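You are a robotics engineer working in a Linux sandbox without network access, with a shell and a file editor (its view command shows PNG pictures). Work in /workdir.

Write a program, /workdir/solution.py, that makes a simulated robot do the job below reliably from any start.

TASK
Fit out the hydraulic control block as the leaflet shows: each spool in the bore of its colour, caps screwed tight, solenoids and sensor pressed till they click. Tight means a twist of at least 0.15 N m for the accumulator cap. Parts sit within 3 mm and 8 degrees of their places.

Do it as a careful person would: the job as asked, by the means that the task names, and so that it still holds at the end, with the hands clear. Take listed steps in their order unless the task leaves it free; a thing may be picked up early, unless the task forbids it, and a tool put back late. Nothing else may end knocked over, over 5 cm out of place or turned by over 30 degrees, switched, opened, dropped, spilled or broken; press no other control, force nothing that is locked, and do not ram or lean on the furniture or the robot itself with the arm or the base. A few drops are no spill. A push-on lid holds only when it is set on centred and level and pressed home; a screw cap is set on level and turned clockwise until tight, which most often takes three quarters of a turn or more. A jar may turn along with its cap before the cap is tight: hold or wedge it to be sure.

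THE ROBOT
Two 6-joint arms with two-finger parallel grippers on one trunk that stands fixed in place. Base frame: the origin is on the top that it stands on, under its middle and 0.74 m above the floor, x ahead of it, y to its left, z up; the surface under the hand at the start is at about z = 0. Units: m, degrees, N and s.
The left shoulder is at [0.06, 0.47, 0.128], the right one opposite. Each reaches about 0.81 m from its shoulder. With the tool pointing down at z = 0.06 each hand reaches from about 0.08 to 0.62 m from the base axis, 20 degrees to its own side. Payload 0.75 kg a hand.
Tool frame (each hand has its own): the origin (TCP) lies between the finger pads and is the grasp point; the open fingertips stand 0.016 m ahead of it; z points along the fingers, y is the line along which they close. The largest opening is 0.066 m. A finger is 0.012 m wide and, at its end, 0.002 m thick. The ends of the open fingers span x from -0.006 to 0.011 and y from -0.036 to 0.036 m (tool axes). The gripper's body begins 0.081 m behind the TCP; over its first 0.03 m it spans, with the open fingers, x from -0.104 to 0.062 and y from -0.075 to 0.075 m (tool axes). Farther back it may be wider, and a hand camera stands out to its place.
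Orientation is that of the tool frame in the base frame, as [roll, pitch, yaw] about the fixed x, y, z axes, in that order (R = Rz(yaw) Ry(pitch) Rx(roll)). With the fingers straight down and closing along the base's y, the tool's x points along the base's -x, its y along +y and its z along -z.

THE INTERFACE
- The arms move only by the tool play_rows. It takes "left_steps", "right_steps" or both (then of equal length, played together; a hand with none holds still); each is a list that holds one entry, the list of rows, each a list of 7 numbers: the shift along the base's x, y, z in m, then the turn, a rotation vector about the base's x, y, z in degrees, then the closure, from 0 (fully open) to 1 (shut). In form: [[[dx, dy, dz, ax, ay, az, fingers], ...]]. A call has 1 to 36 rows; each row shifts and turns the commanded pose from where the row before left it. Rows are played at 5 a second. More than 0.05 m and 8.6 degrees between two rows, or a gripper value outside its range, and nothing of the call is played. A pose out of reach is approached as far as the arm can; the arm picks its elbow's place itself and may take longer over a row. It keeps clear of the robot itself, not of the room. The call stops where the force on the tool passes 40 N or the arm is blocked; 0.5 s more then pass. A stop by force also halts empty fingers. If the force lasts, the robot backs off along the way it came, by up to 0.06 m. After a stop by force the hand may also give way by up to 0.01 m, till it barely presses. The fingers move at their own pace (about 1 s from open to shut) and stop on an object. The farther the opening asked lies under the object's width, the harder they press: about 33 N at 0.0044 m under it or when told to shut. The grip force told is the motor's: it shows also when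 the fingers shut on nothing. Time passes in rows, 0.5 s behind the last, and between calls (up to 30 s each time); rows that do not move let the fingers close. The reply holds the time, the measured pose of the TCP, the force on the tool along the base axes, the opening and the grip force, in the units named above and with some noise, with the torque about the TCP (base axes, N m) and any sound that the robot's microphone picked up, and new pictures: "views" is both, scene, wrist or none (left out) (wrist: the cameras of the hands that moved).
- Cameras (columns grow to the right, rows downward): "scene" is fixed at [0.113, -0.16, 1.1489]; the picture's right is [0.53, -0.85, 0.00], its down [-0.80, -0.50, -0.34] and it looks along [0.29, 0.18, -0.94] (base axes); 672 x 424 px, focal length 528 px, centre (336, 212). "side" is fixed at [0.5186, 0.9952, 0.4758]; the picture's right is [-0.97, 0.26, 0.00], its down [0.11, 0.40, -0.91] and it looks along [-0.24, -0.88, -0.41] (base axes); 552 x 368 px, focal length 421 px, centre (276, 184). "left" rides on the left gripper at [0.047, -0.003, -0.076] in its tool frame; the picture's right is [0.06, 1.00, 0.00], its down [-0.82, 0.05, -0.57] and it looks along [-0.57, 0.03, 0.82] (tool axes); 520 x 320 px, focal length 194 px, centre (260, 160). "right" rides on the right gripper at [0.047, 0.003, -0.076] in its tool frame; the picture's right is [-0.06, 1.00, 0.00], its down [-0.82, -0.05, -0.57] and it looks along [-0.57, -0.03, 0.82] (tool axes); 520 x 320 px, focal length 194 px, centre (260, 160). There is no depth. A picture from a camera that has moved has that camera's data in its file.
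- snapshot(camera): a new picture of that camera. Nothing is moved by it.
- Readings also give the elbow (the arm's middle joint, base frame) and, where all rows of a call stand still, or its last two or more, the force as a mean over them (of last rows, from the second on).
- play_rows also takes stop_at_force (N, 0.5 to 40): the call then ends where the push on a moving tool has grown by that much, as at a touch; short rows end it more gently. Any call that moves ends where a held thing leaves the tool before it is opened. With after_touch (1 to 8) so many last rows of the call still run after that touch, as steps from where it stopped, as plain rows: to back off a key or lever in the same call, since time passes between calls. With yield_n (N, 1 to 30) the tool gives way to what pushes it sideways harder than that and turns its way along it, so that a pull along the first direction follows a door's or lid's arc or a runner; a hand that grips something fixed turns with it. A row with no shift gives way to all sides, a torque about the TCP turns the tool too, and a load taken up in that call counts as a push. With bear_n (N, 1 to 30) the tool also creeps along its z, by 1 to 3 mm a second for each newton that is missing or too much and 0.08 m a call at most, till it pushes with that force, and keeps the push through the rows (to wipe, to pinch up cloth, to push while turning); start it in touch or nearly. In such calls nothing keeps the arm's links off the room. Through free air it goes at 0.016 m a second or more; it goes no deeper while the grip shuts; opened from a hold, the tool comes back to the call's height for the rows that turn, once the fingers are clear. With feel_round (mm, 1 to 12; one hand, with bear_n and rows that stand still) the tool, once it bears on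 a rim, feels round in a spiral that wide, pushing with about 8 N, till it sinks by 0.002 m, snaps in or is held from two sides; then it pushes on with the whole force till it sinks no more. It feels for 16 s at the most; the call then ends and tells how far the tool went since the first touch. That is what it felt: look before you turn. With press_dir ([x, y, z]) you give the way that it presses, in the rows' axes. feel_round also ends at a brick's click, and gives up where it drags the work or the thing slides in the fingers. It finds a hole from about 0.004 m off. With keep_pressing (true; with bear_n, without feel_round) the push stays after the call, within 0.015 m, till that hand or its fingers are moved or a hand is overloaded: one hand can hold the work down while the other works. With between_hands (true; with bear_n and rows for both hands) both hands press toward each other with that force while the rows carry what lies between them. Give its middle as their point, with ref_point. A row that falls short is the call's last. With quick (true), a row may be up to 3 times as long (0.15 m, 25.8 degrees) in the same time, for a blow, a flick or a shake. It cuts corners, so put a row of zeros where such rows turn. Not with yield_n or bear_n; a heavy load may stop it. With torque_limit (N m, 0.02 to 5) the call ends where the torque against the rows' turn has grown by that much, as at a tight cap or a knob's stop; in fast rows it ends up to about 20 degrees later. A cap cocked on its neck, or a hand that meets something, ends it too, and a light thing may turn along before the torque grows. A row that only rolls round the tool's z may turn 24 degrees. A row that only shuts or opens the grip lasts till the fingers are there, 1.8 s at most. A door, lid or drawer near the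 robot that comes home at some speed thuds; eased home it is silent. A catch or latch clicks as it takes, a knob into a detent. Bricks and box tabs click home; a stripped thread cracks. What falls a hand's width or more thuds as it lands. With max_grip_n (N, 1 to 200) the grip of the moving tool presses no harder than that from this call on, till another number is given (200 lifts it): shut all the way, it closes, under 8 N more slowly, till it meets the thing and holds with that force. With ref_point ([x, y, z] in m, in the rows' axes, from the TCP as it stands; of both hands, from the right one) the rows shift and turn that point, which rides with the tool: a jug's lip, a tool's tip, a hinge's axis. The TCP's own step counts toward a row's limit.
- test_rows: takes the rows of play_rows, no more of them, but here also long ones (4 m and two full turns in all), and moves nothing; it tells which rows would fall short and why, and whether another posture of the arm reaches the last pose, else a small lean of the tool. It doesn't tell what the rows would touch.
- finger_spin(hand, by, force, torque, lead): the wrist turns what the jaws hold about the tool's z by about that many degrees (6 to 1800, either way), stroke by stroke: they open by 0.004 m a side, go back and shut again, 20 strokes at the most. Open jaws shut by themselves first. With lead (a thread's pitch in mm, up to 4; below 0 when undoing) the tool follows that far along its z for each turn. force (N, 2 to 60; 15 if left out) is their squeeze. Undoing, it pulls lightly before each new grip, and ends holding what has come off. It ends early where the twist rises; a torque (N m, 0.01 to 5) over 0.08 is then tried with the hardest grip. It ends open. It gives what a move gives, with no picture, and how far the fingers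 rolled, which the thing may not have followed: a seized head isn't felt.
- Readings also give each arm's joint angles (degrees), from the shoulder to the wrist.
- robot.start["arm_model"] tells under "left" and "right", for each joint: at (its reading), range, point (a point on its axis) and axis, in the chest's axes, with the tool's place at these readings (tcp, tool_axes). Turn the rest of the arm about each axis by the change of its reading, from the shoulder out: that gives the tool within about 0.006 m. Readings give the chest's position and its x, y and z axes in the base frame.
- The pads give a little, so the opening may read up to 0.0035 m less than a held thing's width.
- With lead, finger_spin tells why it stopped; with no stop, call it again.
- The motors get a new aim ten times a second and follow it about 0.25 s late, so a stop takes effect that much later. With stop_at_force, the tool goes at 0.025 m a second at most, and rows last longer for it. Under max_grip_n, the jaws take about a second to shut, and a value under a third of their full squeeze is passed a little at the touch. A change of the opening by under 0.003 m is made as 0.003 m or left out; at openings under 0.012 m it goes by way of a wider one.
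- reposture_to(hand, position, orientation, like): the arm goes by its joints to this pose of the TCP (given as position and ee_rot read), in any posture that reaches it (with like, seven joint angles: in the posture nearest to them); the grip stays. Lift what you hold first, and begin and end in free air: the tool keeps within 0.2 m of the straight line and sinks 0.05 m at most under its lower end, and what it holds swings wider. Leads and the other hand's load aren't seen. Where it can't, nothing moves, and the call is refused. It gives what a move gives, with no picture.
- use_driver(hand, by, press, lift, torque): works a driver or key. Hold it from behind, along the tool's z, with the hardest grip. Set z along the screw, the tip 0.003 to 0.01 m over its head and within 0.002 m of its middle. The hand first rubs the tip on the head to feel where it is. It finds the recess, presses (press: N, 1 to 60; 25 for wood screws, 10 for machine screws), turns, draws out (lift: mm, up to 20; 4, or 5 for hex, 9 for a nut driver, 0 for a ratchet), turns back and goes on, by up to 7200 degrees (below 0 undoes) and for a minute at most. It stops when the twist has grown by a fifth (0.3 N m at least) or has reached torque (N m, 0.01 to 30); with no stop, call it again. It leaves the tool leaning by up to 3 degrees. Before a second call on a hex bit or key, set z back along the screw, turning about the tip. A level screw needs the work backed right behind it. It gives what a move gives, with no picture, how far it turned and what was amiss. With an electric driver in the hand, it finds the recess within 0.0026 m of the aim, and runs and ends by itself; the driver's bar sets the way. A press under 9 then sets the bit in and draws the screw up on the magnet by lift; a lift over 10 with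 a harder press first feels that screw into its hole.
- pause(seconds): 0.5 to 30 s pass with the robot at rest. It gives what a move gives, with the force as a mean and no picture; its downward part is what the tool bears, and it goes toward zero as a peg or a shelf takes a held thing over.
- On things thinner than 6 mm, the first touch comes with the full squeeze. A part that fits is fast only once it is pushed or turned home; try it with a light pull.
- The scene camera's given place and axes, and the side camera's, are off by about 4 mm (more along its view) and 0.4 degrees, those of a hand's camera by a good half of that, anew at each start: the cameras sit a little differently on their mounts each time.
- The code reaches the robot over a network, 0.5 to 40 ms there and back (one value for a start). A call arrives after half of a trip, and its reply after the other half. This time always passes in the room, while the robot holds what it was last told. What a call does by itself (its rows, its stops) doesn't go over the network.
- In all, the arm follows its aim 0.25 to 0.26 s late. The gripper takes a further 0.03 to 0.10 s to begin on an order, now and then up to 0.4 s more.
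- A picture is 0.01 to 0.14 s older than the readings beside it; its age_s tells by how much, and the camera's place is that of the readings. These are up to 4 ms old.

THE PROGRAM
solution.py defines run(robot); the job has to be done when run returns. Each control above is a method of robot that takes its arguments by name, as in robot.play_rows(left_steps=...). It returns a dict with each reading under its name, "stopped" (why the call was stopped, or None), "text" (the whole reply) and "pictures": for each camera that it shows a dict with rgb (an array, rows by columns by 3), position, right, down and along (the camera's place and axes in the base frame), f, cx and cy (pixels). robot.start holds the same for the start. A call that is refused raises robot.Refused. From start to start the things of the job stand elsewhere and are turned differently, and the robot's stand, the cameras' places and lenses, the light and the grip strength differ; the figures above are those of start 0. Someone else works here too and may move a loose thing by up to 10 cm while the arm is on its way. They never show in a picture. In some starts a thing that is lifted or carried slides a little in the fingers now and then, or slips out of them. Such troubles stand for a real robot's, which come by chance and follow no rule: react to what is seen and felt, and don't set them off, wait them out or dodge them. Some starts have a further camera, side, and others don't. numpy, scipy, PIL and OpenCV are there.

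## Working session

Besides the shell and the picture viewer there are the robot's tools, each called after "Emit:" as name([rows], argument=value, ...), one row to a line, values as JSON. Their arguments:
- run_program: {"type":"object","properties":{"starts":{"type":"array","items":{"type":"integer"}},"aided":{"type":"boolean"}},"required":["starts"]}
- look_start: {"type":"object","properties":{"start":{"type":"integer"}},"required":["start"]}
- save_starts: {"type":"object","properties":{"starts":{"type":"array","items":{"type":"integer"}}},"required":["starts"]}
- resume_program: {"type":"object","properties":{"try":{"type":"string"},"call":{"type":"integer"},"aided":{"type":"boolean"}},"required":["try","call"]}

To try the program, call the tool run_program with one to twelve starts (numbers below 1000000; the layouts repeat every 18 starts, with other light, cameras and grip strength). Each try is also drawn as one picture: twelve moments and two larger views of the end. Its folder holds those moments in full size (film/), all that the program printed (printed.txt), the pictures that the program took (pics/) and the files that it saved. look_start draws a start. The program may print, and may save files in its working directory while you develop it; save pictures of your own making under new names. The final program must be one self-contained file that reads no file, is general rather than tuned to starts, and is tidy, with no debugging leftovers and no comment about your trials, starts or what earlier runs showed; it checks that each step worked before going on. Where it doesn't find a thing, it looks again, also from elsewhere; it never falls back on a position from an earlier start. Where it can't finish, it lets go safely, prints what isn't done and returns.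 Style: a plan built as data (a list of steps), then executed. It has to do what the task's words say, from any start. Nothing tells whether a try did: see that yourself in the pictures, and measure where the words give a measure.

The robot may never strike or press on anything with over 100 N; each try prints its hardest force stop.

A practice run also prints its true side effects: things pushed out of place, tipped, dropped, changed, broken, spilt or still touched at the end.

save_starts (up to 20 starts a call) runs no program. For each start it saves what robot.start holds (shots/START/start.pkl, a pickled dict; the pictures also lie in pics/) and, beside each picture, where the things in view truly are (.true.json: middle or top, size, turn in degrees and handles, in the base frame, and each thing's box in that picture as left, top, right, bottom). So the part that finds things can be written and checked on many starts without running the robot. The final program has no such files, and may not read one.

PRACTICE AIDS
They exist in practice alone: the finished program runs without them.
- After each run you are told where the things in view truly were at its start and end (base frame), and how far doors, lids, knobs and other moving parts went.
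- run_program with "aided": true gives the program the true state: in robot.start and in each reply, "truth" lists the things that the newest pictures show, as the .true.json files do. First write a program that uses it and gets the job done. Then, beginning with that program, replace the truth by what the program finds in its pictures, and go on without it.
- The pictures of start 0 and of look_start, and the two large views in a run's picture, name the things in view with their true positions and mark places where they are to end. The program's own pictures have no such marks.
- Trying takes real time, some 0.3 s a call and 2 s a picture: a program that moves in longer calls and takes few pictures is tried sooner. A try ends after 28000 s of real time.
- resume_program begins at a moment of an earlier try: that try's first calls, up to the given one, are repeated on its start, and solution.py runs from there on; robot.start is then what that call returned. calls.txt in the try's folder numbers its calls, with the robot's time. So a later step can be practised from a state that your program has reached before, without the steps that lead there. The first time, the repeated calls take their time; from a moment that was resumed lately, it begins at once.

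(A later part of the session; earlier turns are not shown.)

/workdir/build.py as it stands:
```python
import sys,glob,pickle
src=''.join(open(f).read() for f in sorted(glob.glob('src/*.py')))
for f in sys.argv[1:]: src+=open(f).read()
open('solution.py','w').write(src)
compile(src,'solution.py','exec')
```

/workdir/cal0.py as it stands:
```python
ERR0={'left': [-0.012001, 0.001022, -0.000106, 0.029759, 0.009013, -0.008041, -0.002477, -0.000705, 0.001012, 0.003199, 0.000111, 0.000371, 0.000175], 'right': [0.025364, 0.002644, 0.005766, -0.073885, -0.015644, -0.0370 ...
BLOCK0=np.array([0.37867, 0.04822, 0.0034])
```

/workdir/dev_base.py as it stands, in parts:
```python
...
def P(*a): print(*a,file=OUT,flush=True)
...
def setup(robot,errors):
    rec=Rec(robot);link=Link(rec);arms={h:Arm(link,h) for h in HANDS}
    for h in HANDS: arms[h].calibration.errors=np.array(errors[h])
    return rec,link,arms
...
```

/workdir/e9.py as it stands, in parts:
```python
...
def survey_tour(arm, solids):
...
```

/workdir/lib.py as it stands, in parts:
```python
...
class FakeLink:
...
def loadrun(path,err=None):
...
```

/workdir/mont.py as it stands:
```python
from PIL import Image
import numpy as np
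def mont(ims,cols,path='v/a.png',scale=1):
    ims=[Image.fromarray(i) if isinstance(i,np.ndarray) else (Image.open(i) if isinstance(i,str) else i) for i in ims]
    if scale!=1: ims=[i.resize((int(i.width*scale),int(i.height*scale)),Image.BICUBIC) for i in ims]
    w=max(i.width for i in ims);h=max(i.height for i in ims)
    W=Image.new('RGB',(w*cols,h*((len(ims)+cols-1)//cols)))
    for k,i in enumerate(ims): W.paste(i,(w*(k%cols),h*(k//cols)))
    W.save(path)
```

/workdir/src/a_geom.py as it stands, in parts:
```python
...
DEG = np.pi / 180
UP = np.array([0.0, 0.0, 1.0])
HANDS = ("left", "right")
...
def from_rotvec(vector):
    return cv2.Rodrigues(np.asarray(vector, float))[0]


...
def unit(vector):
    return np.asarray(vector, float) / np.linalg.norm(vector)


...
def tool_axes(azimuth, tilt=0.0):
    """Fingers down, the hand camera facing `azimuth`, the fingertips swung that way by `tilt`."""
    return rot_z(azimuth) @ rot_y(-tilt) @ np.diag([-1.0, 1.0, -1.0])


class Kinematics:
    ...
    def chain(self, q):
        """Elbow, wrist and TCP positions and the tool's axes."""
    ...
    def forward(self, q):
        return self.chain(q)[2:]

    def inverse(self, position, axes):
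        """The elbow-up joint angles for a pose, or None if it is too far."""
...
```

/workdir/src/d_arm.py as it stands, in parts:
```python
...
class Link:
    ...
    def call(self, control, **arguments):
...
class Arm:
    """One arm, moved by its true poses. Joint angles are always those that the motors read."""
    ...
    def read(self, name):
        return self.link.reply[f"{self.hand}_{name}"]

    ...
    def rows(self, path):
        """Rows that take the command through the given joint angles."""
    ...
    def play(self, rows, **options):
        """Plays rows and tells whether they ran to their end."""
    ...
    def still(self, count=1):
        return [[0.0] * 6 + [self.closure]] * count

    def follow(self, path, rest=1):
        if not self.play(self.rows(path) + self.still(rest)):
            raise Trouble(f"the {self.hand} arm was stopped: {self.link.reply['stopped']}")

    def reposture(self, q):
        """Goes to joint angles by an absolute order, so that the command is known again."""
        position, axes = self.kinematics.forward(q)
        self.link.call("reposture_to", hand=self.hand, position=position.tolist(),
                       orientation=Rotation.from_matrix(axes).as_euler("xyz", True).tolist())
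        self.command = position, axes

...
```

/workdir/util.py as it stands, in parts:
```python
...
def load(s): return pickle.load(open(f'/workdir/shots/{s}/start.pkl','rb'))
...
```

Emit:
run_program(starts=[1,4,5,7,9,10,13,16])

```text
start 1: the program ran to its end; ended at 261 s after 214 calls; force stops 0; side effects: none; picture: runs/009_start1/film.png
truly, at the start (base frame, m): valve spring middle [0.199, 0.261, 0.01], turned -90.0 degrees; red spool middle [0.511, -0.066, 0.017], turned 86.0 degrees; valve spring middle [0.594, 0.333, 0.01], turned -86.0 degrees; green spool middle [0.362, 0.507, 0.017], turned 33.0 degrees; valve spring middle [0.257, 0.132, 0.01], turned 93.0 degrees; blue spool middle [0.248, 0.187, 0.017], turned 101.0 degrees; valve spring middle [0.524, 0.105, 0.01], turned 14.0 degrees; gold spool middle [0.259, -0.029, 0.017], turned 89.0 degrees; accumulator spring middle [0.442, 0.137, 0.011], turned -146.0 degrees; accumulator piston middle [0.34, 0.138, 0.008], turned 166.0 degrees; accumulator spring middle [0.229, 0.395, 0.011], turned -60.0 degrees; accumulator piston middle [0.139, 0.269, 0.008], turned -99.0 degrees; oil strainer middle [0.512, -0.255, 0.018], turned 34.0 degrees; shift solenoid middle [0.224, 0.028, 0.014], turned -106.0 degrees; shift solenoid middle [0.419, -0.467, 0.014], turned -75.0 degrees; shift solenoid middle [0.161, -0.105, 0.014], turned 69.0 degrees
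truly, at the end (base frame, m): valve spring middle [0.199, 0.261, 0.01], turned -90.0 degrees; red spool middle [0.511, -0.066, 0.017], turned 86.0 degrees; valve spring middle [0.594, 0.333, 0.01], turned -86.0 degrees; green spool middle [0.362, 0.507, 0.017], turned 33.0 degrees; valve spring middle [0.257, 0.132, 0.01], turned 93.0 degrees; blue spool middle [0.248, 0.187, 0.017], turned 101.0 degrees; valve spring middle [0.524, 0.105, 0.01], turned 14.0 degrees; gold spool middle [0.259, -0.029, 0.017], turned 89.0 degrees; accumulator spring middle [0.442, 0.137, 0.011], turned -146.0 degrees; accumulator piston middle [0.34, 0.138, 0.008], turned 166.0 degrees; accumulator spring middle [0.229, 0.395, 0.011], turned -60.0 degrees; accumulator piston middle [0.139, 0.269, 0.008], turned -99.0 degrees; oil strainer middle [0.512, -0.255, 0.018], turned 34.0 degrees; shift solenoid middle [0.224, 0.028, 0.014], turned -106.0 degrees; shift solenoid middle [0.419, -0.467, 0.014], turned -75.0 degrees; shift solenoid middle [0.161, -0.105, 0.014], turned 69.0 degrees

start 4: the program ran to its end; ended at 267 s after 215 calls; force stops 0; side effects: none; picture: runs/009_start4/film.png
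truly, at the start (base frame, m): valve spring middle [0.497, 0.352, 0.01], turned 37.0 degrees; red spool middle [0.31, 0.1, 0.017], turned 179.0 degrees; valve spring middle [0.223, 0.429, 0.01], turned -93.0 degrees; green spool middle [0.483, 0.119, 0.017], turned -80.0 degrees; valve spring middle [0.465, 0.064, 0.01], turned 88.0 degrees; blue spool middle [0.13, 0.203, 0.017], turned 176.0 degrees; valve spring middle [0.144, -0.11, 0.01], turned -8.0 degrees; gold spool middle [0.1, 0.251, 0.017], turned 80.0 degrees; accumulator spring middle [0.331, 0.379, 0.011], turned 160.0 degrees; accumulator piston middle [0.386, 0.422, 0.008], turned -170.0 degrees; accumulator spring middle [0.175, 0.082, 0.011], turned -86.0 degrees; accumulator piston middle [0.208, 0.024, 0.008], turned 81.0 degrees; oil strainer middle [0.177, -0.18, 0.018], turned 3.0 degrees; shift solenoid middle [0.217, -0.105, 0.014], turned -83.0 degrees; shift solenoid middle [0.451, -0.162, 0.014], turned 9.0 degrees; shift solenoid middle [0.287, -0.191, 0.014], turned 128.0 degrees
truly, at the end (base frame, m): valve spring middle [0.497, 0.352, 0.01], turned 37.0 degrees; red spool middle [0.31, 0.1, 0.017], turned 179.0 degrees; valve spring middle [0.223, 0.429, 0.01], turned -93.0 degrees; green spool middle [0.483, 0.119, 0.017], turned -80.0 degrees; valve spring middle [0.465, 0.064, 0.01], turned 88.0 degrees; blue spool middle [0.13, 0.203, 0.017], turned 176.0 degrees; valve spring middle [0.144, -0.11, 0.01], turned -8.0 degrees; gold spool middle [0.1, 0.251, 0.017], turned 80.0 degrees; accumulator spring middle [0.331, 0.379, 0.011], turned 160.0 degrees; accumulator piston middle [0.386, 0.422, 0.008], turned -170.0 degrees; accumulator spring middle [0.175, 0.082, 0.011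], turned -86.0 degrees; accumulator piston middle [0.208, 0.024, 0.008], turned 81.0 degrees; oil strainer middle [0.177, -0.18, 0.018], turned 3.0 degrees; shift solenoid middle [0.217, -0.105, 0.014], turned -83.0 degrees; shift solenoid middle [0.451, -0.162, 0.014], turned 9.0 degrees; shift solenoid middle [0.287, -0.191, 0.014], turned 128.0 degrees

start 5: the program crashed; ended at 168 s after 124 calls; force stops 1, the hardest at 57 N; side effects: none; picture: runs/009_start5/film.png
truly, at the start (base frame, m): valve spring middle [0.454, 0.299, 0.01], turned -19.0 degrees; red spool middle [0.113, 0.36, 0.017], turned 19.0 degrees; green spool middle [0.392, 0.354, 0.017], turned -82.0 degrees; valve spring middle [0.079, 0.174, 0.01], turned 32.0 degrees; blue spool middle [0.113, 0.205, 0.017], turned 10.0 degrees; gold spool middle [0.176, 0.124, 0.017], turned -128.0 degrees; accumulator spring middle [0.432, 0.379, 0.011], turned -122.0 degrees; accumulator piston middle [0.174, 0.019, 0.008], turned -96.0 degrees; accumulator spring middle [0.134, 0.275, 0.011], turned -159.0 degrees; accumulator piston middle [0.443, 0.147, 0.008], turned -50.0 degrees; oil strainer middle [0.444, -0.231, 0.018], turned -37.0 degrees; shift solenoid middle [0.162, -0.217, 0.018], turned -150.0 degrees; shift solenoid middle [0.266, -0.37, 0.018], turned -100.0 degrees; shift solenoid middle [0.157, -0.168, 0.014], turned -136.0 degrees; shift solenoid middle [0.321, -0.1, 0.014], turned -119.0 degrees; accumulator cap middle [0.504, -0.28, 0.01], turned -169.0 degrees
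truly, at the end (base frame, m): valve spring middle [0.454, 0.299, 0.01], turned -19.0 degrees; red spool middle [0.113, 0.36, 0.017], turned 19.0 degrees; green spool middle [0.392, 0.354, 0.017], turned -82.0 degrees; valve spring middle [0.079, 0.174, 0.01], turned 32.0 degrees; blue spool middle [0.113, 0.205, 0.017], turned 10.0 degrees; gold spool middle [0.176, 0.124, 0.017], turned -128.0 degrees; accumulator spring middle [0.432, 0.379, 0.011], turned -122.0 degrees; accumulator piston middle [0.174, 0.019, 0.008], turned -96.0 degrees; accumulator spring middle [0.134, 0.275, 0.011], turned -159.0 degrees; accumulator piston middle [0.443, 0.147, 0.008], turned -50.0 degrees; oil strainer middle [0.444, -0.231, 0.018], turned -37.0 degrees; shift solenoid middle [0.162, -0.217, 0.018], turned -150.0 degrees; shift solenoid middle [0.266, -0.37, 0.018], turned -100.0 degrees; shift solenoid middle [0.157, -0.168, 0.014], turned -136.0 degrees; shift solenoid middle [0.321, -0.1, 0.014], turned -119.0 degrees; accumulator cap middle [0.504, -0.28, 0.01], turned -169.0 degrees
Traceback (most recent call last):
  File "solution.py", line 737, in run
    go(a,q0,solids);rec.tag='down';a.follow(a.line((p+UP*0.025,R),(p,R),0.01));i=len(rec.log)
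    ~~^^^^^^^^^^^^^
  File "solution.py", line 710, in go
    a.follow(w);return True
    ~~~~~~~~^^^
  File "solution.py", line 556, in follow
    raise Trouble(f"the {self.hand} arm was stopped: {self.link.reply['stopped']}")
<run_path>.Trouble: the left arm was stopped: stopped in row 7 (left hand): the force on the tool passed its limit at 57 N (the readings are from after the stop); the commanded pose is now the measured one

start 7: the program ran to its end; ended at 245 s after 204 calls; force stops 0; side effects: none; picture: runs/009_start7/film.png
truly, at the start (base frame, m): valve spring middle [0.36, 0.499, 0.01], turned 127.0 degrees; red spool middle [0.375, 0.275, 0.017], turned -155.0 degrees; valve spring middle [0.268, 0.608, 0.01], turned -85.0 degrees; green spool middle [0.315, 0.458, 0.017], turned 116.0 degrees; valve spring middle [0.1, 0.307, 0.01], turned -167.0 degrees; blue spool middle [0.328, 0.239, 0.017], turned 69.0 degrees; valve spring middle [0.129, 0.233, 0.01], turned 30.0 degrees; gold spool middle [0.34, 0.277, 0.017], turned 165.0 degrees; accumulator spring middle [0.055, 0.14, 0.011], turned -120.0 degrees; accumulator piston middle [0.056, 0.223, 0.008], turned -13.0 degrees; accumulator spring middle [0.366, 0.385, 0.011], turned 108.0 degrees; accumulator piston middle [0.277, 0.283, 0.012], turned 100.0 degrees; oil strainer middle [0.08, 0.012, 0.018], turned 123.0 degrees; shift solenoid middle [0.393, -0.237, 0.014], turned 7.0 degrees; shift solenoid middle [0.438, -0.053, 0.014], turned -155.0 degrees; shift solenoid middle [0.23, -0.306, 0.014], turned -20.0 degrees
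truly, at the end (base frame, m): valve spring middle [0.36, 0.499, 0.01], turned 127.0 degrees; red spool middle [0.375, 0.275, 0.017], turned -155.0 degrees; valve spring middle [0.268, 0.608, 0.01], turned -85.0 degrees; green spool middle [0.315, 0.458, 0.017], turned 116.0 degrees; valve spring middle [0.1, 0.307, 0.01], turned -167.0 degrees; blue spool middle [0.328, 0.239, 0.017], turned 69.0 degrees; valve spring middle [0.129, 0.233, 0.01], turned 30.0 degrees; gold spool middle [0.34, 0.277, 0.017], turned 165.0 degrees; accumulator spring middle [0.055, 0.14, 0.011], turned -120.0 degrees; accumulator piston middle [0.056, 0.223, 0.008], turned -13.0 degrees; accumulator spring middle [0.366, 0.385, 0.011], turned 108.0 degrees; accumulator piston middle [0.277, 0.283, 0.012], turned 100.0 degrees; oil strainer middle [0.08, 0.012, 0.018], turned 123.0 degrees; shift solenoid middle [0.393, -0.237, 0.014], turned 7.0 degrees; shift solenoid middle [0.438, -0.053, 0.014], turned -155.0 degrees; shift solenoid middle [0.23, -0.306, 0.014], turned -20.0 degrees

start 9: the program ran to its end; ended at 253 s after 211 calls; force stops 0; side effects: none; picture: runs/009_start9/film.png
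truly, at the start (base frame, m): valve spring middle [0.107, 0.34, 0.01], turned 31.0 degrees; red spool middle [0.446, 0.423, 0.017], turned 156.0 degrees; valve spring middle [0.465, 0.067, 0.01], turned -104.0 degrees; green spool middle [0.463, 0.196, 0.017], turned 81.0 degrees; valve spring middle [0.461, 0.028, 0.01], turned -97.0 degrees; blue spool middle [0.163, 0.038, 0.017], turned -142.0 degrees; valve spring middle [0.447, 0.159, 0.01], turned -100.0 degrees; gold spool middle [0.224, 0.059, 0.017], turned -55.0 degrees; accumulator spring middle [0.518, 0.353, 0.011], turned -142.0 degrees; accumulator piston middle [0.183, -0.026, 0.008], turned 27.0 degrees; accumulator spring middle [0.27, 0.441, 0.011], turned 164.0 degrees; accumulator piston middle [0.076, 0.158, 0.008], turned -172.0 degrees; oil strainer middle [0.262, -0.506, 0.018], turned -142.0 degrees; shift solenoid middle [0.193, -0.098, 0.014], turned -53.0 degrees; shift solenoid middle [0.466, -0.146, 0.014], turned 28.0 degrees; shift solenoid middle [0.211, -0.238, 0.018], turned -176.0 degrees
truly, at the end (base frame, m): valve spring middle [0.107, 0.34, 0.01], turned 31.0 degrees; red spool middle [0.446, 0.423, 0.017], turned 156.0 degrees; valve spring middle [0.465, 0.067, 0.01], turned -104.0 degrees; green spool middle [0.463, 0.196, 0.017], turned 81.0 degrees; valve spring middle [0.461, 0.028, 0.01], turned -97.0 degrees; blue spool middle [0.163, 0.038, 0.017], turned -142.0 degrees; valve spring middle [0.447, 0.159, 0.01], turned -100.0 degrees; gold spool middle [0.224, 0.059, 0.017], turned -55.0 degrees; accumulator spring middle [0.518, 0.353, 0.011], turned -142.0 degrees; accumulator piston middle [0.183, -0.026, 0.008], turned 27.0 degrees; accumulator spring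 middle [0.27, 0.441, 0.011], turned 164.0 degrees; accumulator piston middle [0.076, 0.158, 0.008], turned -172.0 degrees; oil strainer middle [0.262, -0.506, 0.018], turned -142.0 degrees; shift solenoid middle [0.193, -0.098, 0.014], turned -53.0 degrees; shift solenoid middle [0.466, -0.146, 0.014], turned 28.0 degrees; shift solenoid middle [0.211, -0.238, 0.018], turned -176.0 degrees

start 10: the program ran to its end; ended at 258 s after 209 calls; force stops 0; side effects: none; picture: runs/009_start10/film.png
truly, at the start (base frame, m): valve spring middle [0.377, 0.425, 0.01], turned 43.0 degrees; red spool middle [0.429, 0.608, 0.017], turned 105.0 degrees; valve spring middle [0.121, 0.587, 0.01], turned 86.0 degrees; green spool middle [0.242, 0.561, 0.017], turned -54.0 degrees; valve spring middle [0.326, 0.465, 0.016], turned 99.0 degrees; blue spool middle [0.177, 0.583, 0.017], turned -57.0 degrees; gold spool middle [0.26, 0.307, 0.017], turned -121.0 degrees; accumulator spring middle [0.415, 0.298, 0.011], turned 19.0 degrees; accumulator piston middle [0.406, 0.377, 0.008], turned -5.0 degrees; accumulator spring middle [0.387, 0.182, 0.011], turned -7.0 degrees; accumulator piston middle [0.173, 0.241, 0.008], turned -19.0 degrees; oil strainer middle [0.422, 0.032, 0.018], turned 99.0 degrees; shift solenoid middle [0.359, -0.286, 0.014], turned -96.0 degrees; shift solenoid middle [0.079, 0.082, 0.014], turned 119.0 degrees; shift solenoid middle [0.5, -0.073, 0.014], turned -70.0 degrees; shift solenoid middle [0.213, -0.3, 0.014], turned -18.0 degrees
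truly, at the end (base frame, m): valve spring middle [0.377, 0.425, 0.01], turned 43.0 degrees; red spool middle [0.429, 0.608, 0.017], turned 105.0 degrees; valve spring middle [0.121, 0.587, 0.01], turned 86.0 degrees; green spool middle [0.242, 0.561, 0.017], turned -54.0 degrees; valve spring middle [0.326, 0.465, 0.016], turned 99.0 degrees; blue spool middle [0.177, 0.583, 0.017], turned -57.0 degrees; gold spool middle [0.26, 0.307, 0.017], turned -121.0 degrees; accumulator spring middle [0.415, 0.298, 0.011], turned 19.0 degrees; accumulator piston middle [0.406, 0.377, 0.008], turned -5.0 degrees; accumulator spring middle [0.387, 0.182, 0.011], turned -7.0 degrees; accumulator piston middle [0.173, 0.241, 0.008], turned -19.0 degrees; oil strainer middle [0.422, 0.032, 0.018], turned 99.0 degrees; shift solenoid middle [0.359, -0.286, 0.014], turned -96.0 degrees; shift solenoid middle [0.079, 0.082, 0.014], turned 119.0 degrees; shift solenoid middle [0.5, -0.073, 0.014], turned -70.0 degrees; shift solenoid middle [0.213, -0.3, 0.014], turned -18.0 degrees

start 13: the program ran to its end; ended at 267 s after 214 calls; force stops 0; side effects: none; picture: runs/009_start13/film.png
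truly, at the start (base frame, m): valve spring middle [0.126, 0.193, 0.01], turned 110.0 degrees; red spool middle [0.189, 0.187, 0.017], turned -136.0 degrees; valve spring middle [0.513, 0.357, 0.01], turned -154.0 degrees; green spool middle [0.218, 0.27, 0.017], turned 7.0 degrees; valve spring middle [0.278, 0.21, 0.01], turned -92.0 degrees; blue spool middle [0.184, 0.42, 0.017], turned -20.0 degrees; valve spring middle [0.267, 0.254, 0.01], turned 25.0 degrees; gold spool middle [0.223, 0.439, 0.017], turned -117.0 degrees; accumulator spring middle [0.502, 0.292, 0.011], turned -160.0 degrees; accumulator piston middle [0.492, 0.226, 0.008], turned 163.0 degrees; accumulator spring middle [0.268, 0.149, 0.011], turned 177.0 degrees; accumulator piston middle [0.303, 0.56, 0.008], turned -14.0 degrees; oil strainer middle [0.53, -0.33, 0.018], turned -164.0 degrees; shift solenoid middle [0.507, 0.168, 0.014], turned 0.0 degrees; shift solenoid middle [0.567, -0.145, 0.014], turned -5.0 degrees; shift solenoid middle [0.216, 0.023, 0.014], turned 175.0 degrees
truly, at the end (base frame, m): valve spring middle [0.126, 0.193, 0.01], turned 110.0 degrees; red spool middle [0.189, 0.187, 0.017], turned -136.0 degrees; valve spring middle [0.513, 0.357, 0.01], turned -154.0 degrees; green spool middle [0.218, 0.27, 0.017], turned 7.0 degrees; valve spring middle [0.278, 0.21, 0.01], turned -92.0 degrees; blue spool middle [0.184, 0.42, 0.017], turned -20.0 degrees; valve spring middle [0.267, 0.254, 0.01], turned 25.0 degrees; gold spool middle [0.223, 0.439, 0.017], turned -117.0 degrees; accumulator spring middle [0.502, 0.292, 0.011], turned -160.0 degrees; accumulator piston middle [0.492, 0.226, 0.008], turned 163.0 degrees; accumulator spring middle [0.268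, 0.149, 0.011], turned 177.0 degrees; accumulator piston middle [0.303, 0.56, 0.008], turned -14.0 degrees; oil strainer middle [0.53, -0.33, 0.018], turned -164.0 degrees; shift solenoid middle [0.507, 0.168, 0.014], turned 0.0 degrees; shift solenoid middle [0.567, -0.145, 0.014], turned -5.0 degrees; shift solenoid middle [0.216, 0.023, 0.014], turned 175.0 degrees

start 16: the program ran to its end; ended at 262 s after 215 calls; force stops 0; side effects: none; picture: runs/009_start16/film.png
truly, at the start (base frame, m): valve spring middle [0.511, 0.148, 0.01], turned 74.0 degrees; red spool middle [0.538, -0.034, 0.017], turned 64.0 degrees; valve spring middle [0.174, 0.088, 0.01], turned -146.0 degrees; green spool middle [0.205, 0.051, 0.017], turned 9.0 degrees; valve spring middle [0.108, 0.02, 0.01], turned -70.0 degrees; blue spool middle [0.499, -0.167, 0.017], turned -144.0 degrees; valve spring middle [0.485, -0.095, 0.01], turned 100.0 degrees; gold spool middle [0.502, -0.007, 0.017], turned 104.0 degrees; accumulator spring middle [0.339, 0.395, 0.011], turned 23.0 degrees; accumulator piston middle [0.204, -0.025, 0.008], turned -2.0 degrees; accumulator spring middle [0.185, -0.086, 0.011], turned -34.0 degrees; accumulator piston middle [0.533, 0.05, 0.008], turned -11.0 degrees; oil strainer middle [0.259, -0.226, 0.018], turned 26.0 degrees; shift solenoid middle [0.479, -0.473, 0.017], turned 21.0 degrees; shift solenoid middle [0.441, -0.539, 0.014], turned -58.0 degrees; shift solenoid middle [0.187, -0.339, 0.014], turned -50.0 degrees
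truly, at the end (base frame, m): valve spring middle [0.511, 0.148, 0.01], turned 74.0 degrees; red spool middle [0.538, -0.034, 0.017], turned 64.0 degrees; valve spring middle [0.174, 0.088, 0.01], turned -146.0 degrees; green spool middle [0.205, 0.051, 0.017], turned 9.0 degrees; valve spring middle [0.108, 0.02, 0.01], turned -70.0 degrees; blue spool middle [0.499, -0.167, 0.017], turned -144.0 degrees; valve spring middle [0.485, -0.095, 0.01], turned 100.0 degrees; gold spool middle [0.502, -0.007, 0.017], turned 104.0 degrees; accumulator spring middle [0.339, 0.395, 0.011], turned 23.0 degrees; accumulator piston middle [0.204, -0.025, 0.008], turned -2.0 degrees; accumulator spring middle [0.185, -0.086, 0.011], turned -34.0 degrees; accumulator piston middle [0.533, 0.05, 0.008], turned -11.0 degrees; oil strainer middle [0.259, -0.226, 0.018], turned 26.0 degrees; shift solenoid middle [0.479, -0.473, 0.017], turned 21.0 degrees; shift solenoid middle [0.441, -0.539, 0.014], turned -58.0 degrees; shift solenoid middle [0.187, -0.339, 0.014], turned -50.0 degrees
```

```bash
cd /workdir
cut -c1-210 runs/009_start1/out.txt | grep -v '^ *\['; grep -h '^cal\|no route' runs/009_start*/out.txt | cut -c1-60; python3 - <<'EOF'
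exec(open('lib.py').read())
err,b=pickle.load(open('runs/009_start5/cal.pkl','rb'))
s,L,arms,V=loadrun('runs/009_start5',err)
n,t,k,r=L[-1];print(r['text'][:700]);print(np.array(k['left_steps'][0])[:8,:6]*[1e3,1e3,1e3,1,1,1],len(k['left_steps'][0]));print(L[-2][3]['left_joint angles'] if 'left_position' in L[-2][3] else L[-3][3]['left_joint angles'],L[-2][1])
EOF
ls runs/009_start5/film
```

```text
cal [ 0.39 -0.   -0.  ] 24 [0.62 1.86 1.87 1.27 1.99 2.21 1.83 1.09 2.92 2.01 1.71 1.77 2.67 1.99 1.51 1.39 2.17 1.93 2.87 2.61 2.51 3.91 2.33 2.66] 6.894129037857056
S [ 33.  -7. 132.  62.  39. -93.] [-1.29  0.17 -1.31] 6 [-0.57 -0.32  1.47] [-0.91 -1.21  3.38] [-0.97 -1.64  3.46] [-2.14 -1.67  4.04]
S [ 50.  16. 102.  55.  50. -91.] [-0.13  1.33 -2.98] 6 [-0.76 -0.02  0.38] [-0.55 -0.25  5.89] [ 0.19 -1.45 10.94] [ 1.37 -2.35 16.11]
S [ 69.  35.  59.   2.  88. -16.] [-0.6   0.31 -2.18] 6 [-0.7   0.34 -2.03] [-0.76 -1.31  3.42] [-0.67 -1.43  4.82] [-0.88 -1.65  5.42]
S [ 57.  16. 102. -13.  20.  16.] [-2.54  0.47 -5.29] 6 [ 0.28 -1.72  2.8 ] [-0.66 -1.43  5.03] [-0.62 -1.7   5.19] [-1.35 -1.31  4.44]
S [ 50.   6. 115. -55.  38.  84.] [-0.83  0.22 -0.33] 6 [-0.22 -0.89 -1.14] [0.6  0.23 5.22] [ 1.66  2.14 11.49] [ 1.54  2.2  11.66]
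S [ 50.  11. 100.  13.  54. -33.] [-0.69 -2.16 -0.64] 6 [-0.72 -0.82 -1.05] [-0.92 -0.59  3.35] [-0.78 -0.44  6.59] [-0.85 -0.27  9.33]
S [ 56.  32.  75.  15.  31. -19.] [-1.82 -0.53 -3.45] 6 [0.65 0.88 0.19] [-0.04 -0.87  1.05] [ 0.29 -0.31  5.63] [ 0.11 -0.05  9.13]
S [ 46.  25.  75.   1.  81. 142.] [ -1.74  -0.8  -13.21] 6 [0.03 0.74 0.81] [1.47 2.45 3.96] [1.96 2.72 4.23] [1.41 3.28 4.19]
cal [ 0.39 -0.   -0.  ] 24 [0.62 1.86 1.87 1.27 1.99 2.21 1.
cal [ 0.28  0.15 -0.  ] 24 [2.83 1.17 0.96 2.73 2.61 3.45 2.
cal [0.38 0.1  0.01] 24 [2.85 2.26 0.94 0.95 1.34 1.25 2.81 
cal [ 0.37 -0.1   0.01] 24 [1.56 1.58 2.26 1.57 1.11 4.44 2.
cal [ 0.33 -0.04  0.01] 24 [ 6.73  2.83  3.56  8.22 10.94  3
cal [ 0.28  0.05 -0.01] 24 [1.79 2.12 1.99 1.77 1.16 5.33 1.
cal [0.23 0.15 0.01] 24 [2.2  3.01 4.42 2.53 6.01 3.28 4.27 
cal [ 0.34 -0.05  0.01] 24 [1.72 0.96 1.57 2.05 0.86 0.73 1.
time_s: 168.4
left_position: [0.2581, -0.0109, 0.0968]
left_ee_rot: [176.1, 15.3, 103.6]
left_ft_force: [-3.3, 6.1, 0.0]
left_ft_torque: [-0.03, -0.09, 0.03]
left_finger_gap: 0.0659
left_grasp_force: 0.0
left_joint angles: [68.3, 24.6, 0.0, 82.2, -2.0, 57.6, -6.9]
left_elbow: [0.1261, 0.3031, 0.376]
right_position: [0.3305, -0.4494, 0.1963]
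right_ee_rot: [180.0, -0.9, 179.9]
right_ft_force: [0.8, -0.6, 1.0]
right_ft_torque: [0.0, 0.11, -0.02]
right_finger_gap: 0.0659
right_grasp_force: 0.2
right_joint angles: [4.3, -15.6, 0.0, 112.6, 0.1, 83.9, 4.3]
right_elbow: [0.0371, -0.472, 0.4331]
left joints allow a turn about the tool's z of: [160.0, -180.0]
chest position: [-0.0, -0.0, 0.1279]
chest
[[ 15.84   0.73 -20.87  -1.81  -1.8    4.85]
 [ 17.78   0.98   0.61  -4.18  -2.83   4.27]
 [ 17.09   2.13   1.81  -4.3   -2.66   4.02]
 [ 16.13   3.23   2.96  -4.43  -2.49   3.76]
 [ 14.93   4.29   4.04  -4.55  -2.32   3.48]
 [ 13.51   5.29   5.04  -4.67  -2.14   3.18]
 [ 11.88   6.22   5.95  -4.79  -1.96   2.86]
 [ 10.07   7.08   6.75  -4.9   -1.78   2.52]] 10
[68.6, 34.6, 0.0, 61.4, 0.7, 85.0, -16.4] on
00_0s.png
01_9s.png
02_31s.png
03_46s.png
04_59s.png
05_71s.png
06_90s.png
07_103s.png
08_115s.png
09_132s.png
10_155s.png
11_168s.png
```

```bash
cd /workdir && python3 - <<'EOF'
from mont import *
import glob
fs=sorted(glob.glob('runs/009_start5/film/*'))
mont(fs[-2:],2)
EOF
```

```text
(no output)
```

View /workdir/v/a.png

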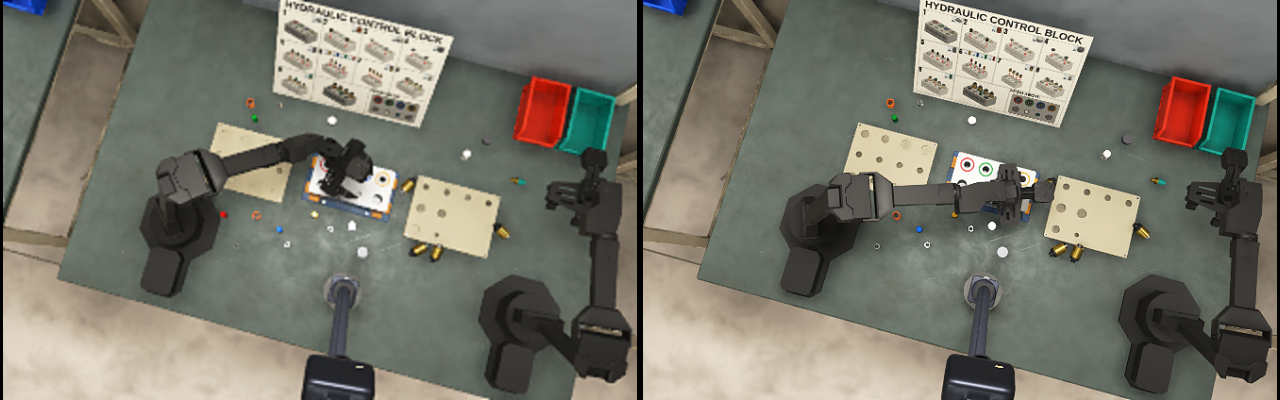

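```bash
cd /workdir && cat > t_set.py <<'EOF'
exec(open('lib.py').read())
def trace(path):
    s,L=pickle.load(open(path+'/log.pkl','rb'));link=FakeLink(s);arms={h:Arm(link,h) for h in HANDS};out=[]
    for n,t,k,r in L:
        if 'left_position' not in r: continue
        q0={h:arms[h].joints for h in HANDS};t0=link.reply['time_s'];link.reply=r
        if n=='reposture_to':
            h=k['hand'];a=arms[h];a.command=(np.array(k['position']),Rotation.from_euler('xyz',k['orientation'],True).as_matrix());cs=[a.kinematics.inverse(*a.command)]
        elif n=='play_rows':
            h='left' if 'left_steps' in k else 'right';a=arms[h];cs=[a.kinematics.inverse(*a.command)]
            for row in k[h+'_steps'][0]:
                a.command=(a.command[0]+row[:3],from_rotvec(np.array(row[3:6])*DEG)@a.command[1]);cs.append(a.kinematics.inverse(*a.command))
            if r['stopped']: a.command=a.reading
        else: continue
        out.append(dict(n=n,tag=t,h=h,q0=q0[h],q=a.joints,cmd=cs[-1],cs=cs,dt=r['time_s']-t0,r=r,k=a.kinematics))
    return out
if __name__=='__main__':
  T=trace('runs/009_start1');c=0
  for i,x in enumerate(T):
    if x['tag']=='down': c+=1;g=x['cmd'];print('--',(g/DEG).round())
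    if x['tag'] in('down','settle','on') and c in(2,3,8): print(x['tag'][:4].ljust(4),'cmd',(x['cmd']-g)/DEG,'q',(x['q']-g)/DEG,'%.1f'%x['dt'])
EOF
python3 t_set.py
```

```text
-- [ 33.  -7. 132.  62.  39. -93.]
-- [ 50.  16. 102.  55.  50. -91.]
down cmd [0. 0. 0. 0. 0. 0.] q [-0.03  0.26 -0.06 -0.56  0.25  0.14] 1.3
sett cmd [ 0.   -1.    0.06  0.56 -0.25 -0.14] q [-0.01  0.26  0.2   0.29 -0.21 -0.08] 0.9
sett cmd [ 0.   -1.26 -0.5  -0.15  0.1   0.1 ] q [-0.    0.28  0.2  -0.36  0.05  0.07] 0.7
sett cmd [ 0.   -1.53 -0.7   0.21 -0.25 -0.1 ] q [ 0.03  0.24  0.23 -0.35 -0.54  0.17] 0.7
sett cmd [ 0.   -1.77 -0.94  0.56  0.29 -0.27] q [ 0.04  0.25  0.01  0.01 -0.09 -0.14] 1.0
sett cmd [ 0.   -2.02 -0.94  0.56  0.38  0.1 ] q [-0.    0.07  0.01  0.28  0.02 -0.31] 0.7
sett cmd [ 0.   -2.09 -0.94 -0.15  0.38  0.41] q [ 0.02 -0.03 -0.    0.07  0.16 -0.09] 0.7
on   cmd [ 0.   -1.66 -0.53  0.46 -0.13 -0.5 ] q [-0.   -0.04 -0.04  0.16  0.17 -0.47] 0.7
on   cmd [ 0.   -1.2  -0.14  1.08 -0.63 -1.42] q [ 0.01 -0.03  0.16  0.85 -0.36 -1.59] 0.8
on   cmd [ 0.   -0.74  0.24  1.71 -1.11 -2.35] q [-0.   -0.06  0.36  1.4  -0.93 -2.32] 0.7
-- [ 69.  35.  59.   2.  88. -16.]
down cmd [0. 0. 0. 0. 0. 0.] q [-0.06  0.2   0.06  0.27  0.04 -0.23] 1.3
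sett cmd [ 0.14 -1.   -0.5  -0.27 -0.    0.23] q [ 0.17  0.19 -0.21 -0.23  0.28  0.02] 0.7
sett cmd [-0.14 -1.19 -0.1   0.15 -0.28  0.23] q [ 0.15  0.19 -0.21 -0.07  0.11  0.1 ] 0.8
sett cmd [-0.29 -1.38  0.11  0.22 -0.39 -0.1 ] q [ 0.06  0.21 -0.28 -0.07  0.16  0.21] 0.7
sett cmd [-0.36 -1.59  0.4   0.29 -0.54 -0.31] q [-0.03  0.25 -0.32  0.12  0.22  0.11] 0.8
sett cmd [-0.36 -1.84  0.72 -0.15 -0.76 -0.42] q [-0.12  0.23  0.19 -0.01 -0.2   0.01] 0.7
sett cmd [ 0.14 -2.06 -0.5  -0.15  0.1  -0.42] q [ 0.13  0.26 -0.05 -0.17  0.18 -0.12] 0.7
on   cmd [ 0.14 -1.97  0.3  -0.15 -0.79 -0.42] q [ 0.22  0.12  0.09 -0.22 -0.36 -0.15] 0.7
on   cmd [ 0.14 -1.86  1.07 -0.15 -1.67 -0.42] q [ 0.2   0.14  0.75 -0.19 -1.14 -0.19] 0.8
on   cmd [ 0.14 -1.74  1.81 -0.15 -2.53 -0.42] q [ 0.22  0.18  1.53 -0.16 -2.05 -0.2 ] 0.7
-- [ 57.  16. 102. -13.  20.  16.]
-- [ 50.   6. 115. -55.  38.  84.]
-- [ 50.  11. 100.  13.  54. -33.]
-- [ 56.  32.  75.  15.  31. -19.]
-- [ 46.  25.  75.   1.  81. 142.]
down cmd [0. 0. 0. 0. 0. 0.] q [ 0.11  1.43  0.24 -0.05 -0.04  0.14] 1.3
sett cmd [-0.14 -1.43 -0.5   0.15  0.1  -0.14] q [-0.    1.1   0.2  -0.03 -0.03  0.02] 0.7
sett cmd [-0.14 -2.53 -0.7   0.15  0.1  -0.14] q [-0.06 -0.15  0.22 -0.05 -0.08 -0.05] 0.8
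sett cmd [ 0.14 -0.4  -0.92  0.2   0.18  0.1 ] q [-0.05 -0.17  0.14  0.01 -0.06 -0.05] 0.7
sett cmd [ 0.19 -0.23 -1.05  0.2   0.24  0.15] q [-0.01 -0.12  0.05  0.01 -0.01 -0.11] 0.7
sett cmd [ 0.19 -0.11 -1.1   0.2   0.24  0.26] q [ 0.04 -0.11  0.02  0.01 -0.   -0.06] 0.8
sett cmd [ 0.19 -0.   -1.1   0.2   0.24  0.32] q [ 0.06 -0.09 -0.   -0.   -0.13 -0.04] 0.7
on   cmd [ 0.19  0.19 -0.44  0.2  -0.61  0.32] q [ 0.04  0.1   0.05  0.09 -0.82 -0.09] 0.7
on   cmd [ 0.19  0.4   0.19  0.2  -1.45  0.32] q [ 0.04  0.45  0.39  0.03 -1.44  0.11] 0.8
on   cmd [ 0.19  0.62  0.81  0.2  -2.29  0.32] q [ 0.15  0.83  0.76 -0.01 -1.96  0.42] 0.7
```

```bash
cd /workdir && cat > t_lag.py <<'EOF'
exec(open('t_set.py').read().split("if __name__")[0])
D=[]
for si,s in enumerate((1,4,5,7,9,10,13,16)):
    for x in trace(f'runs/009_start{s}'):
        if x['n']!='play_rows' or x['r']['stopped']: continue
        cs=np.array(x['cs']);el,w,p,R=x['k'].chain(x['q']);sh=x['k'].shoulder;rad=unit((w-sh)*[1,1,0])
        f=[(el-sh)@rad,(w-sh)@rad,(p-sh)@rad]
        for j in range(6):
            c=cs[:,j];d=np.diff(c);d=d[np.abs(d)>1e-7]
            if len(d)==0: continue
            sg=np.sign(d[-1]);run=0
            for e in d[::-1]:
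                if np.sign(e)!=sg: break
                run+=abs(e)
            if run>4*DEG: D.append([si*2+(x['h']=='left'),j,sg,(x['q'][j]-x['cmd'][j])/DEG,*f,abs(d[-1])/DEG,*x['q']])
D=np.array(D)
for j in range(6):
  for sg in (1,-1):
    d=D[(D[:,1]==j)&(D[:,2]==sg)];y=d[:,3]
    q=d[:,8:]
    F={0:[d[:,5]],1:[d[:,4],d[:,5],d[:,6]],2:[d[:,5]-d[:,4],d[:,6]-d[:,4]],3:[np.sin(q[:,3])*np.sin(q[:,4])*np.sin(q[:,1]+q[:,2])],4:[d[:,6]-d[:,5]],5:[]}[j]
    A=np.c_[np.ones(len(d)),*F,d[:,7]];c=np.linalg.lstsq(A,y,rcond=None)[0];r=y-A@c
    m=np.array([r[d[:,0]==a].mean() for a in np.unique(d[:,0])])
    print(j,sg,len(d),'mean %.2f sd %.2f'%(y.mean(),y.std()),c.round(2),'res %.2f between arms %.2f'%(r.std(),m.std()), m.round(1) if j in (1,2) else '')
EOF
python3 t_lag.py
```

```text
0 1 174 mean -0.16 sd 0.16 [-0.1  -0.06 -0.01] res 0.16 between arms 0.06 
0 -1 152 mean 0.21 sd 0.21 [ 0.15 -0.02  0.02] res 0.21 between arms 0.09 
1 1 272 mean 0.15 sd 0.28 [-0.75 -1.42  1.56  0.89  0.01] res 0.27 between arms 0.11 [-0.1 -0.1  0.   0.2 -0.2 -0.1 -0.1 -0.   0.1 -0.1  0.   0.   0.   0.   0.2 -0.1]
1 -1 222 mean 1.78 sd 0.59 [-0.05 -0.08  3.49  1.79  0.01] res 0.24 between arms 0.14 [-0.  -0.1 -0.   0.2  0.1 -0.2  0.1 -0.1 -0.2 -0.1  0.   0.1 -0.1  0.2  0.3 -0.1]
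2 1 236 mean -0.04 sd 0.29 [-0.62  1.68  0.32 -0.01] res 0.29 between arms 0.11 [ 0.   0.1  0.1 -0.1 -0.2  0.2 -0.  -0.1  0.1  0.   0.  -0.2  0.1 -0.1 -0.1  0.1]
2 -1 279 mean 0.88 sd 0.46 [ 0.89  0.16 -0.37  0.02] res 0.45 between arms 0.20 [ 0.   0.2 -0.1 -0.3  0.5  0.1  0.2  0.1 -0.1  0.1 -0.  -0.1  0.1 -0.3 -0.2  0.1]
3 1 118 mean -0.28 sd 0.28 [-0.06 -0.59 -0.03] res 0.24 between arms 0.11 
3 -1 125 mean 0.15 sd 0.26 [ 0.11 -0.46  0.02] res 0.21 between arms 0.06 
4 1 215 mean -0.33 sd 0.30 [-0.34  0.83  0.01] res 0.30 between arms 0.12 
4 -1 290 mean 0.30 sd 0.29 [0.25 0.5  0.01] res 0.29 between arms 0.07 
5 1 148 mean -0.16 sd 0.31 [-0.09 -0.02] res 0.31 between arms 0.12 
5 -1 170 mean 0.23 sd 0.31 [0.15 0.02] res 0.30 between arms 0.16 
```

```bash
cd /workdir && cat > t_lag2.py <<'EOF'
exec(open('t_set.py').read().split("if __name__")[0])
for s in (9,):
  T=[x for x in trace(f'runs/009_start{s}') if x['h']=='left' and x['n']=='play_rows'][:40]
  for x in T[:36]:
    cs=np.array(x['cs']);mv=(cs[-1]-cs[max(0,len(cs)-4)])/DEG
    p,R=x['k'].forward(x['q']);pc,Rc=x['k'].forward(x['cmd'])
    print(len(cs),'%.1f'%x['dt'],mv.round().astype(int),(x['q']-x['cmd'])/DEG)
  T=[x for x in trace(f'runs/009_start{s}') if x['n']=='play_rows']
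  a=[x['r']['right_joint angles'] for x in T[2:14]];print(np.array(a))
EOF
python3 t_lag2.py
```

```text
17 3.7 [-7 -6 10  0 -3 -7] [ 0.21  1.76 -0.03 -0.17 -0.01  0.23]
24 9.3 [ 4  2 -3  2 -2 -5] [-0.22  0.05  0.78 -0.33  0.43  0.34]
7 1.7 [ 2  7 -5  3 -4 -2] [-0.29 -0.01  1.25 -0.3   0.41 -0.12]
7 1.8 [-1 -5  9  2 -6  0] [ 0.04  2.56 -0.35 -0.41  0.71  0.09]
7 1.7 [ 4  2 -4 -7 -3 12] [-0.25  0.26  0.84  0.52 -0.04 -0.75]
7 1.7 [ 1 -7  6 -7  0 10] [ 0.12  2.18  0.15 -0.48 -0.18  0.59]
8 2.0 [ -1   5 -10   1  10  -1] [ 0.15  0.21  0.98  0.11 -0.43  0.08]
8 2.1 [ 1  5 -9 -2  8  6] [-0.13  0.41  0.61 -0.06 -0.05 -0.02]
8 2.0 [ 3 -4  8 -6 -5 12] [-0.06  2.91 -0.62  0.46  0.6  -0.08]
10 2.3 [  0   4 -10   1   9   4] [ 0.02  0.35  0.63  0.12 -0.2  -0.28]
19 4.2 [ -2   0   2   3  -2 -13] [ 0.05  2.88  0.03 -0.16  0.19  0.04]
8 1.9 [ -6  -5  10  10  -4 -12] [ 0.19  2.89 -0.34 -0.63  0.29  0.37]
12 2.8 [ 0  5 -9  0  6 -1] [-0.17  0.18  1.29 -0.08 -0.46 -0.04]
22 4.7 [-4 -8  9 -4 -2 10] [ 0.36  1.27  0.33  0.32 -0.02 -0.18]
4 7.4 [ 7  7 -5 -1  1 -1] [-0.24 -0.06  0.81  0.04 -0.23  0.2 ]
6 1.6 [ 0 -7  7  0  5  0] [ 0.45  0.54  0.58  0.18 -0.57  0.69]
10 2.3 [-8  4 -4  0 -2  0] [ 0.34 -0.58  1.24 -0.04  0.37  0.07]
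6 1.6 [ 0 -7  7  0  5  0] [-0.33  0.92 -0.43 -0.02  0.04 -0.21]
10 2.3 [-7  0  0  0  0  0] [-0.24  0.47  0.45 -0.05 -0.09 -0.41]
10 2.4 [ 8  7 -8  0 -4  0] [ 0.19 -0.65  2.39 -0.06 -0.72  0.2 ]
5 1.3 [  0   4  -5   0 -10   0] [ 0.15 -0.15  1.82  0.06 -0.38 -0.04]
10 2.4 [ 7 -1  1  0  4  0] [-0.09  1.59  0.97 -0.02 -0.74  0.22]
5 1.3 [  0   3  -4   0 -10   0] [-0.18 -0.17  0.86  0.26  0.48 -0.37]
10 2.3 [ 8 -5  5  0  5  0] [-0.38  1.37  0.52  0.15 -0.68 -0.15]
7 1.8 [ 0 -7  6  0  4  0] [ 0.59  1.   -0.13  0.1  -0.11  0.7 ]
9 2.1 [8 0 0 0 0 0] [-0.11  0.84  0.42  0.06 -0.12  0.01]
6 1.6 [ 0  7 -7  0 -5  0] [ 0.07 -0.23  0.73  0.15  0.23  0.18]
6 1.6 [ 0  7 -8  0 -3  0] [ 0.21  0.2   0.71  0.17  0.39 -0.05]
5 1.3 [  0   4  -4   0 -10   0] [ 0.24  0.27  1.01  0.25 -0.   -0.05]
10 2.3 [-7 -2  1  0  4  0] [ 0.11  1.84  0.51  0.09 -0.54 -0.01]
5 1.4 [  0   3  -4   0 -10   0] [0.06 0.11 0.63 0.04 0.75 0.06]
15 3.4 [ -1  -3   7   8  -4 -13] [ 0.14  1.83 -0.25 -0.28  0.53 -0.08]
5 1.3 [ 0  2  2  4 -2 -5] [ 0.2  -0.16 -0.01 -0.37  0.22  0.2 ]
2 0.8 [0 0 0 0 0 0] [-0.07  0.06  0.02 -0.09  0.55 -0.01]
2 0.8 [ 0 -1  0 -1  0  0] [ 0.01  1.22  0.05  0.09  0.04 -0.26]
2 0.7 [ 0  0 -1  0  1  0] [ 0.32  1.37  0.6  -0.37 -0.26 -0.1 ]
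[[  4.2 -15.5   0.  113.1  -0.1  84.    4.3]
 [  4.2 -15.5   0.  113.1  -0.1  84.    4.3]
 [  4.1 -15.6   0.  113.1  -0.1  83.9   4.3]
 [  4.1 -15.6   0.  113.2  -0.1  83.9   4.3]
 [  4.1 -15.6   0.  113.2  -0.1  83.9   4.3]
 [  4.1 -15.6   0.  113.2  -0.1  83.9   4.3]
 [  4.1 -15.7   0.  113.2  -0.1  83.9   4.3]
 [  4.1 -15.7   0.  113.2  -0.1  83.9   4.3]
 [  4.1 -15.7   0.  113.2  -0.1  83.9   4.3]
 [  4.1 -15.8   0.  113.2  -0.1  83.9   4.2]
 [  4.1 -15.8   0.  113.2  -0.1  83.9   4.2]
 [  4.1 -15.8   0.  113.2  -0.1  83.9   4.2]]
```

```bash
cd /workdir && cat > e10.py <<'EOF'
def run(robot):
    rec,link,arms=setup(robot,ERR0);a=arms['left'];k=a.kinematics
    p=np.array([0.4,0.22,0.15]);R=tool_axes(-0.6,0.2);q0=k.inverse(p,R)
    def show(tag,Q):
        Q=np.array(Q);P(tag);X=np.array([k.forward(q)[0]-p for q in Q])*1e3
        P(np.c_[(Q-q0)/DEG,X].T)
    a.reposture(q0)
    def rep(n,f): return [(f(i),a.joints)[1] for i in range(n)]
    show('still1',rep(10,lambda i:a.play(a.still(1))))
    show('still8',rep(6,lambda i:a.play(a.still(8))))
    show('pause',rep(4,lambda i:link.call('pause',seconds=1)))
    st=np.array([0.05,0.05,0.05,0.1,0.1,0.1])*DEG
    show('steps',rep(14,lambda i:a.follow([q0+st*(i+1)],0)))
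    show('rep steps',rep(14,lambda i:a.reposture(q0+st*(13-i))))
    def ud(n,hold,**kw):
        a.follow([k.inverse(p+UP*0.03,R)],0);a.play(a.rows([k.inverse(p+UP*0.03*(1-(j+1)/n),R) for j in range(n)])+a.still(hold),**kw)
    show('updown fast',rep(8,lambda i:ud(2,0)))
    show('updown slow',rep(8,lambda i:ud(15,0)))
    show('updown saf',rep(8,lambda i:ud(3,0,stop_at_force=30)))
EOF
python3 build.py dev_base.py cal0.py e10.py
```

```text
(no output)
```

Emit:
run_program(starts=[0])

```text
start 0: the program ran to its end; ended at 115 s after 97 calls; force stops 0; side effects: none; picture: runs/010_start0/film.png
truly, at the start (base frame, m): valve spring middle [0.432, 0.517, 0.01], turned 69.0 degrees; red spool middle [0.507, 0.418, 0.017], turned -40.0 degrees; valve spring middle [0.618, 0.271, 0.01], turned -29.0 degrees; green spool middle [0.274, 0.301, 0.017], turned 58.0 degrees; valve spring middle [0.192, 0.188, 0.01], turned -171.0 degrees; blue spool middle [0.356, 0.541, 0.017], turned 148.0 degrees; valve spring middle [0.271, 0.145, 0.01], turned 42.0 degrees; gold spool middle [0.252, 0.025, 0.017], turned -82.0 degrees; accumulator spring middle [0.303, 0.184, 0.011], turned 165.0 degrees; accumulator piston middle [0.14, 0.287, 0.008], turned 96.0 degrees; accumulator spring middle [0.549, 0.456, 0.011], turned 24.0 degrees; accumulator piston middle [0.253, 0.512, 0.008], turned -50.0 degrees; oil strainer middle [0.469, -0.399, 0.018], turned 177.0 degrees; shift solenoid middle [0.186, 0.069, 0.014], turned 36.0 degrees; shift solenoid middle [0.148, -0.062, 0.014], turned 132.0 degrees; shift solenoid middle [0.48, -0.139, 0.014], turned -106.0 degrees
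truly, at the end (base frame, m): valve spring middle [0.432, 0.517, 0.01], turned 69.0 degrees; red spool middle [0.507, 0.418, 0.017], turned -40.0 degrees; valve spring middle [0.618, 0.271, 0.01], turned -29.0 degrees; green spool middle [0.274, 0.301, 0.017], turned 58.0 degrees; valve spring middle [0.192, 0.188, 0.01], turned -171.0 degrees; blue spool middle [0.356, 0.541, 0.017], turned 148.0 degrees; valve spring middle [0.271, 0.145, 0.01], turned 42.0 degrees; gold spool middle [0.252, 0.025, 0.017], turned -82.0 degrees; accumulator spring middle [0.303, 0.184, 0.011], turned 165.0 degrees; accumulator piston middle [0.14, 0.287, 0.008], turned 96.0 degrees; accumulator spring middle [0.549, 0.456, 0.011], turned 24.0 degrees; accumulator piston middle [0.253, 0.512, 0.008], turned -50.0 degrees; oil strainer middle [0.469, -0.399, 0.018], turned 177.0 degrees; shift solenoid middle [0.186, 0.069, 0.014], turned 36.0 degrees; shift solenoid middle [0.148, -0.062, 0.014], turned 132.0 degrees; shift solenoid middle [0.48, -0.139, 0.014], turned -106.0 degrees
```

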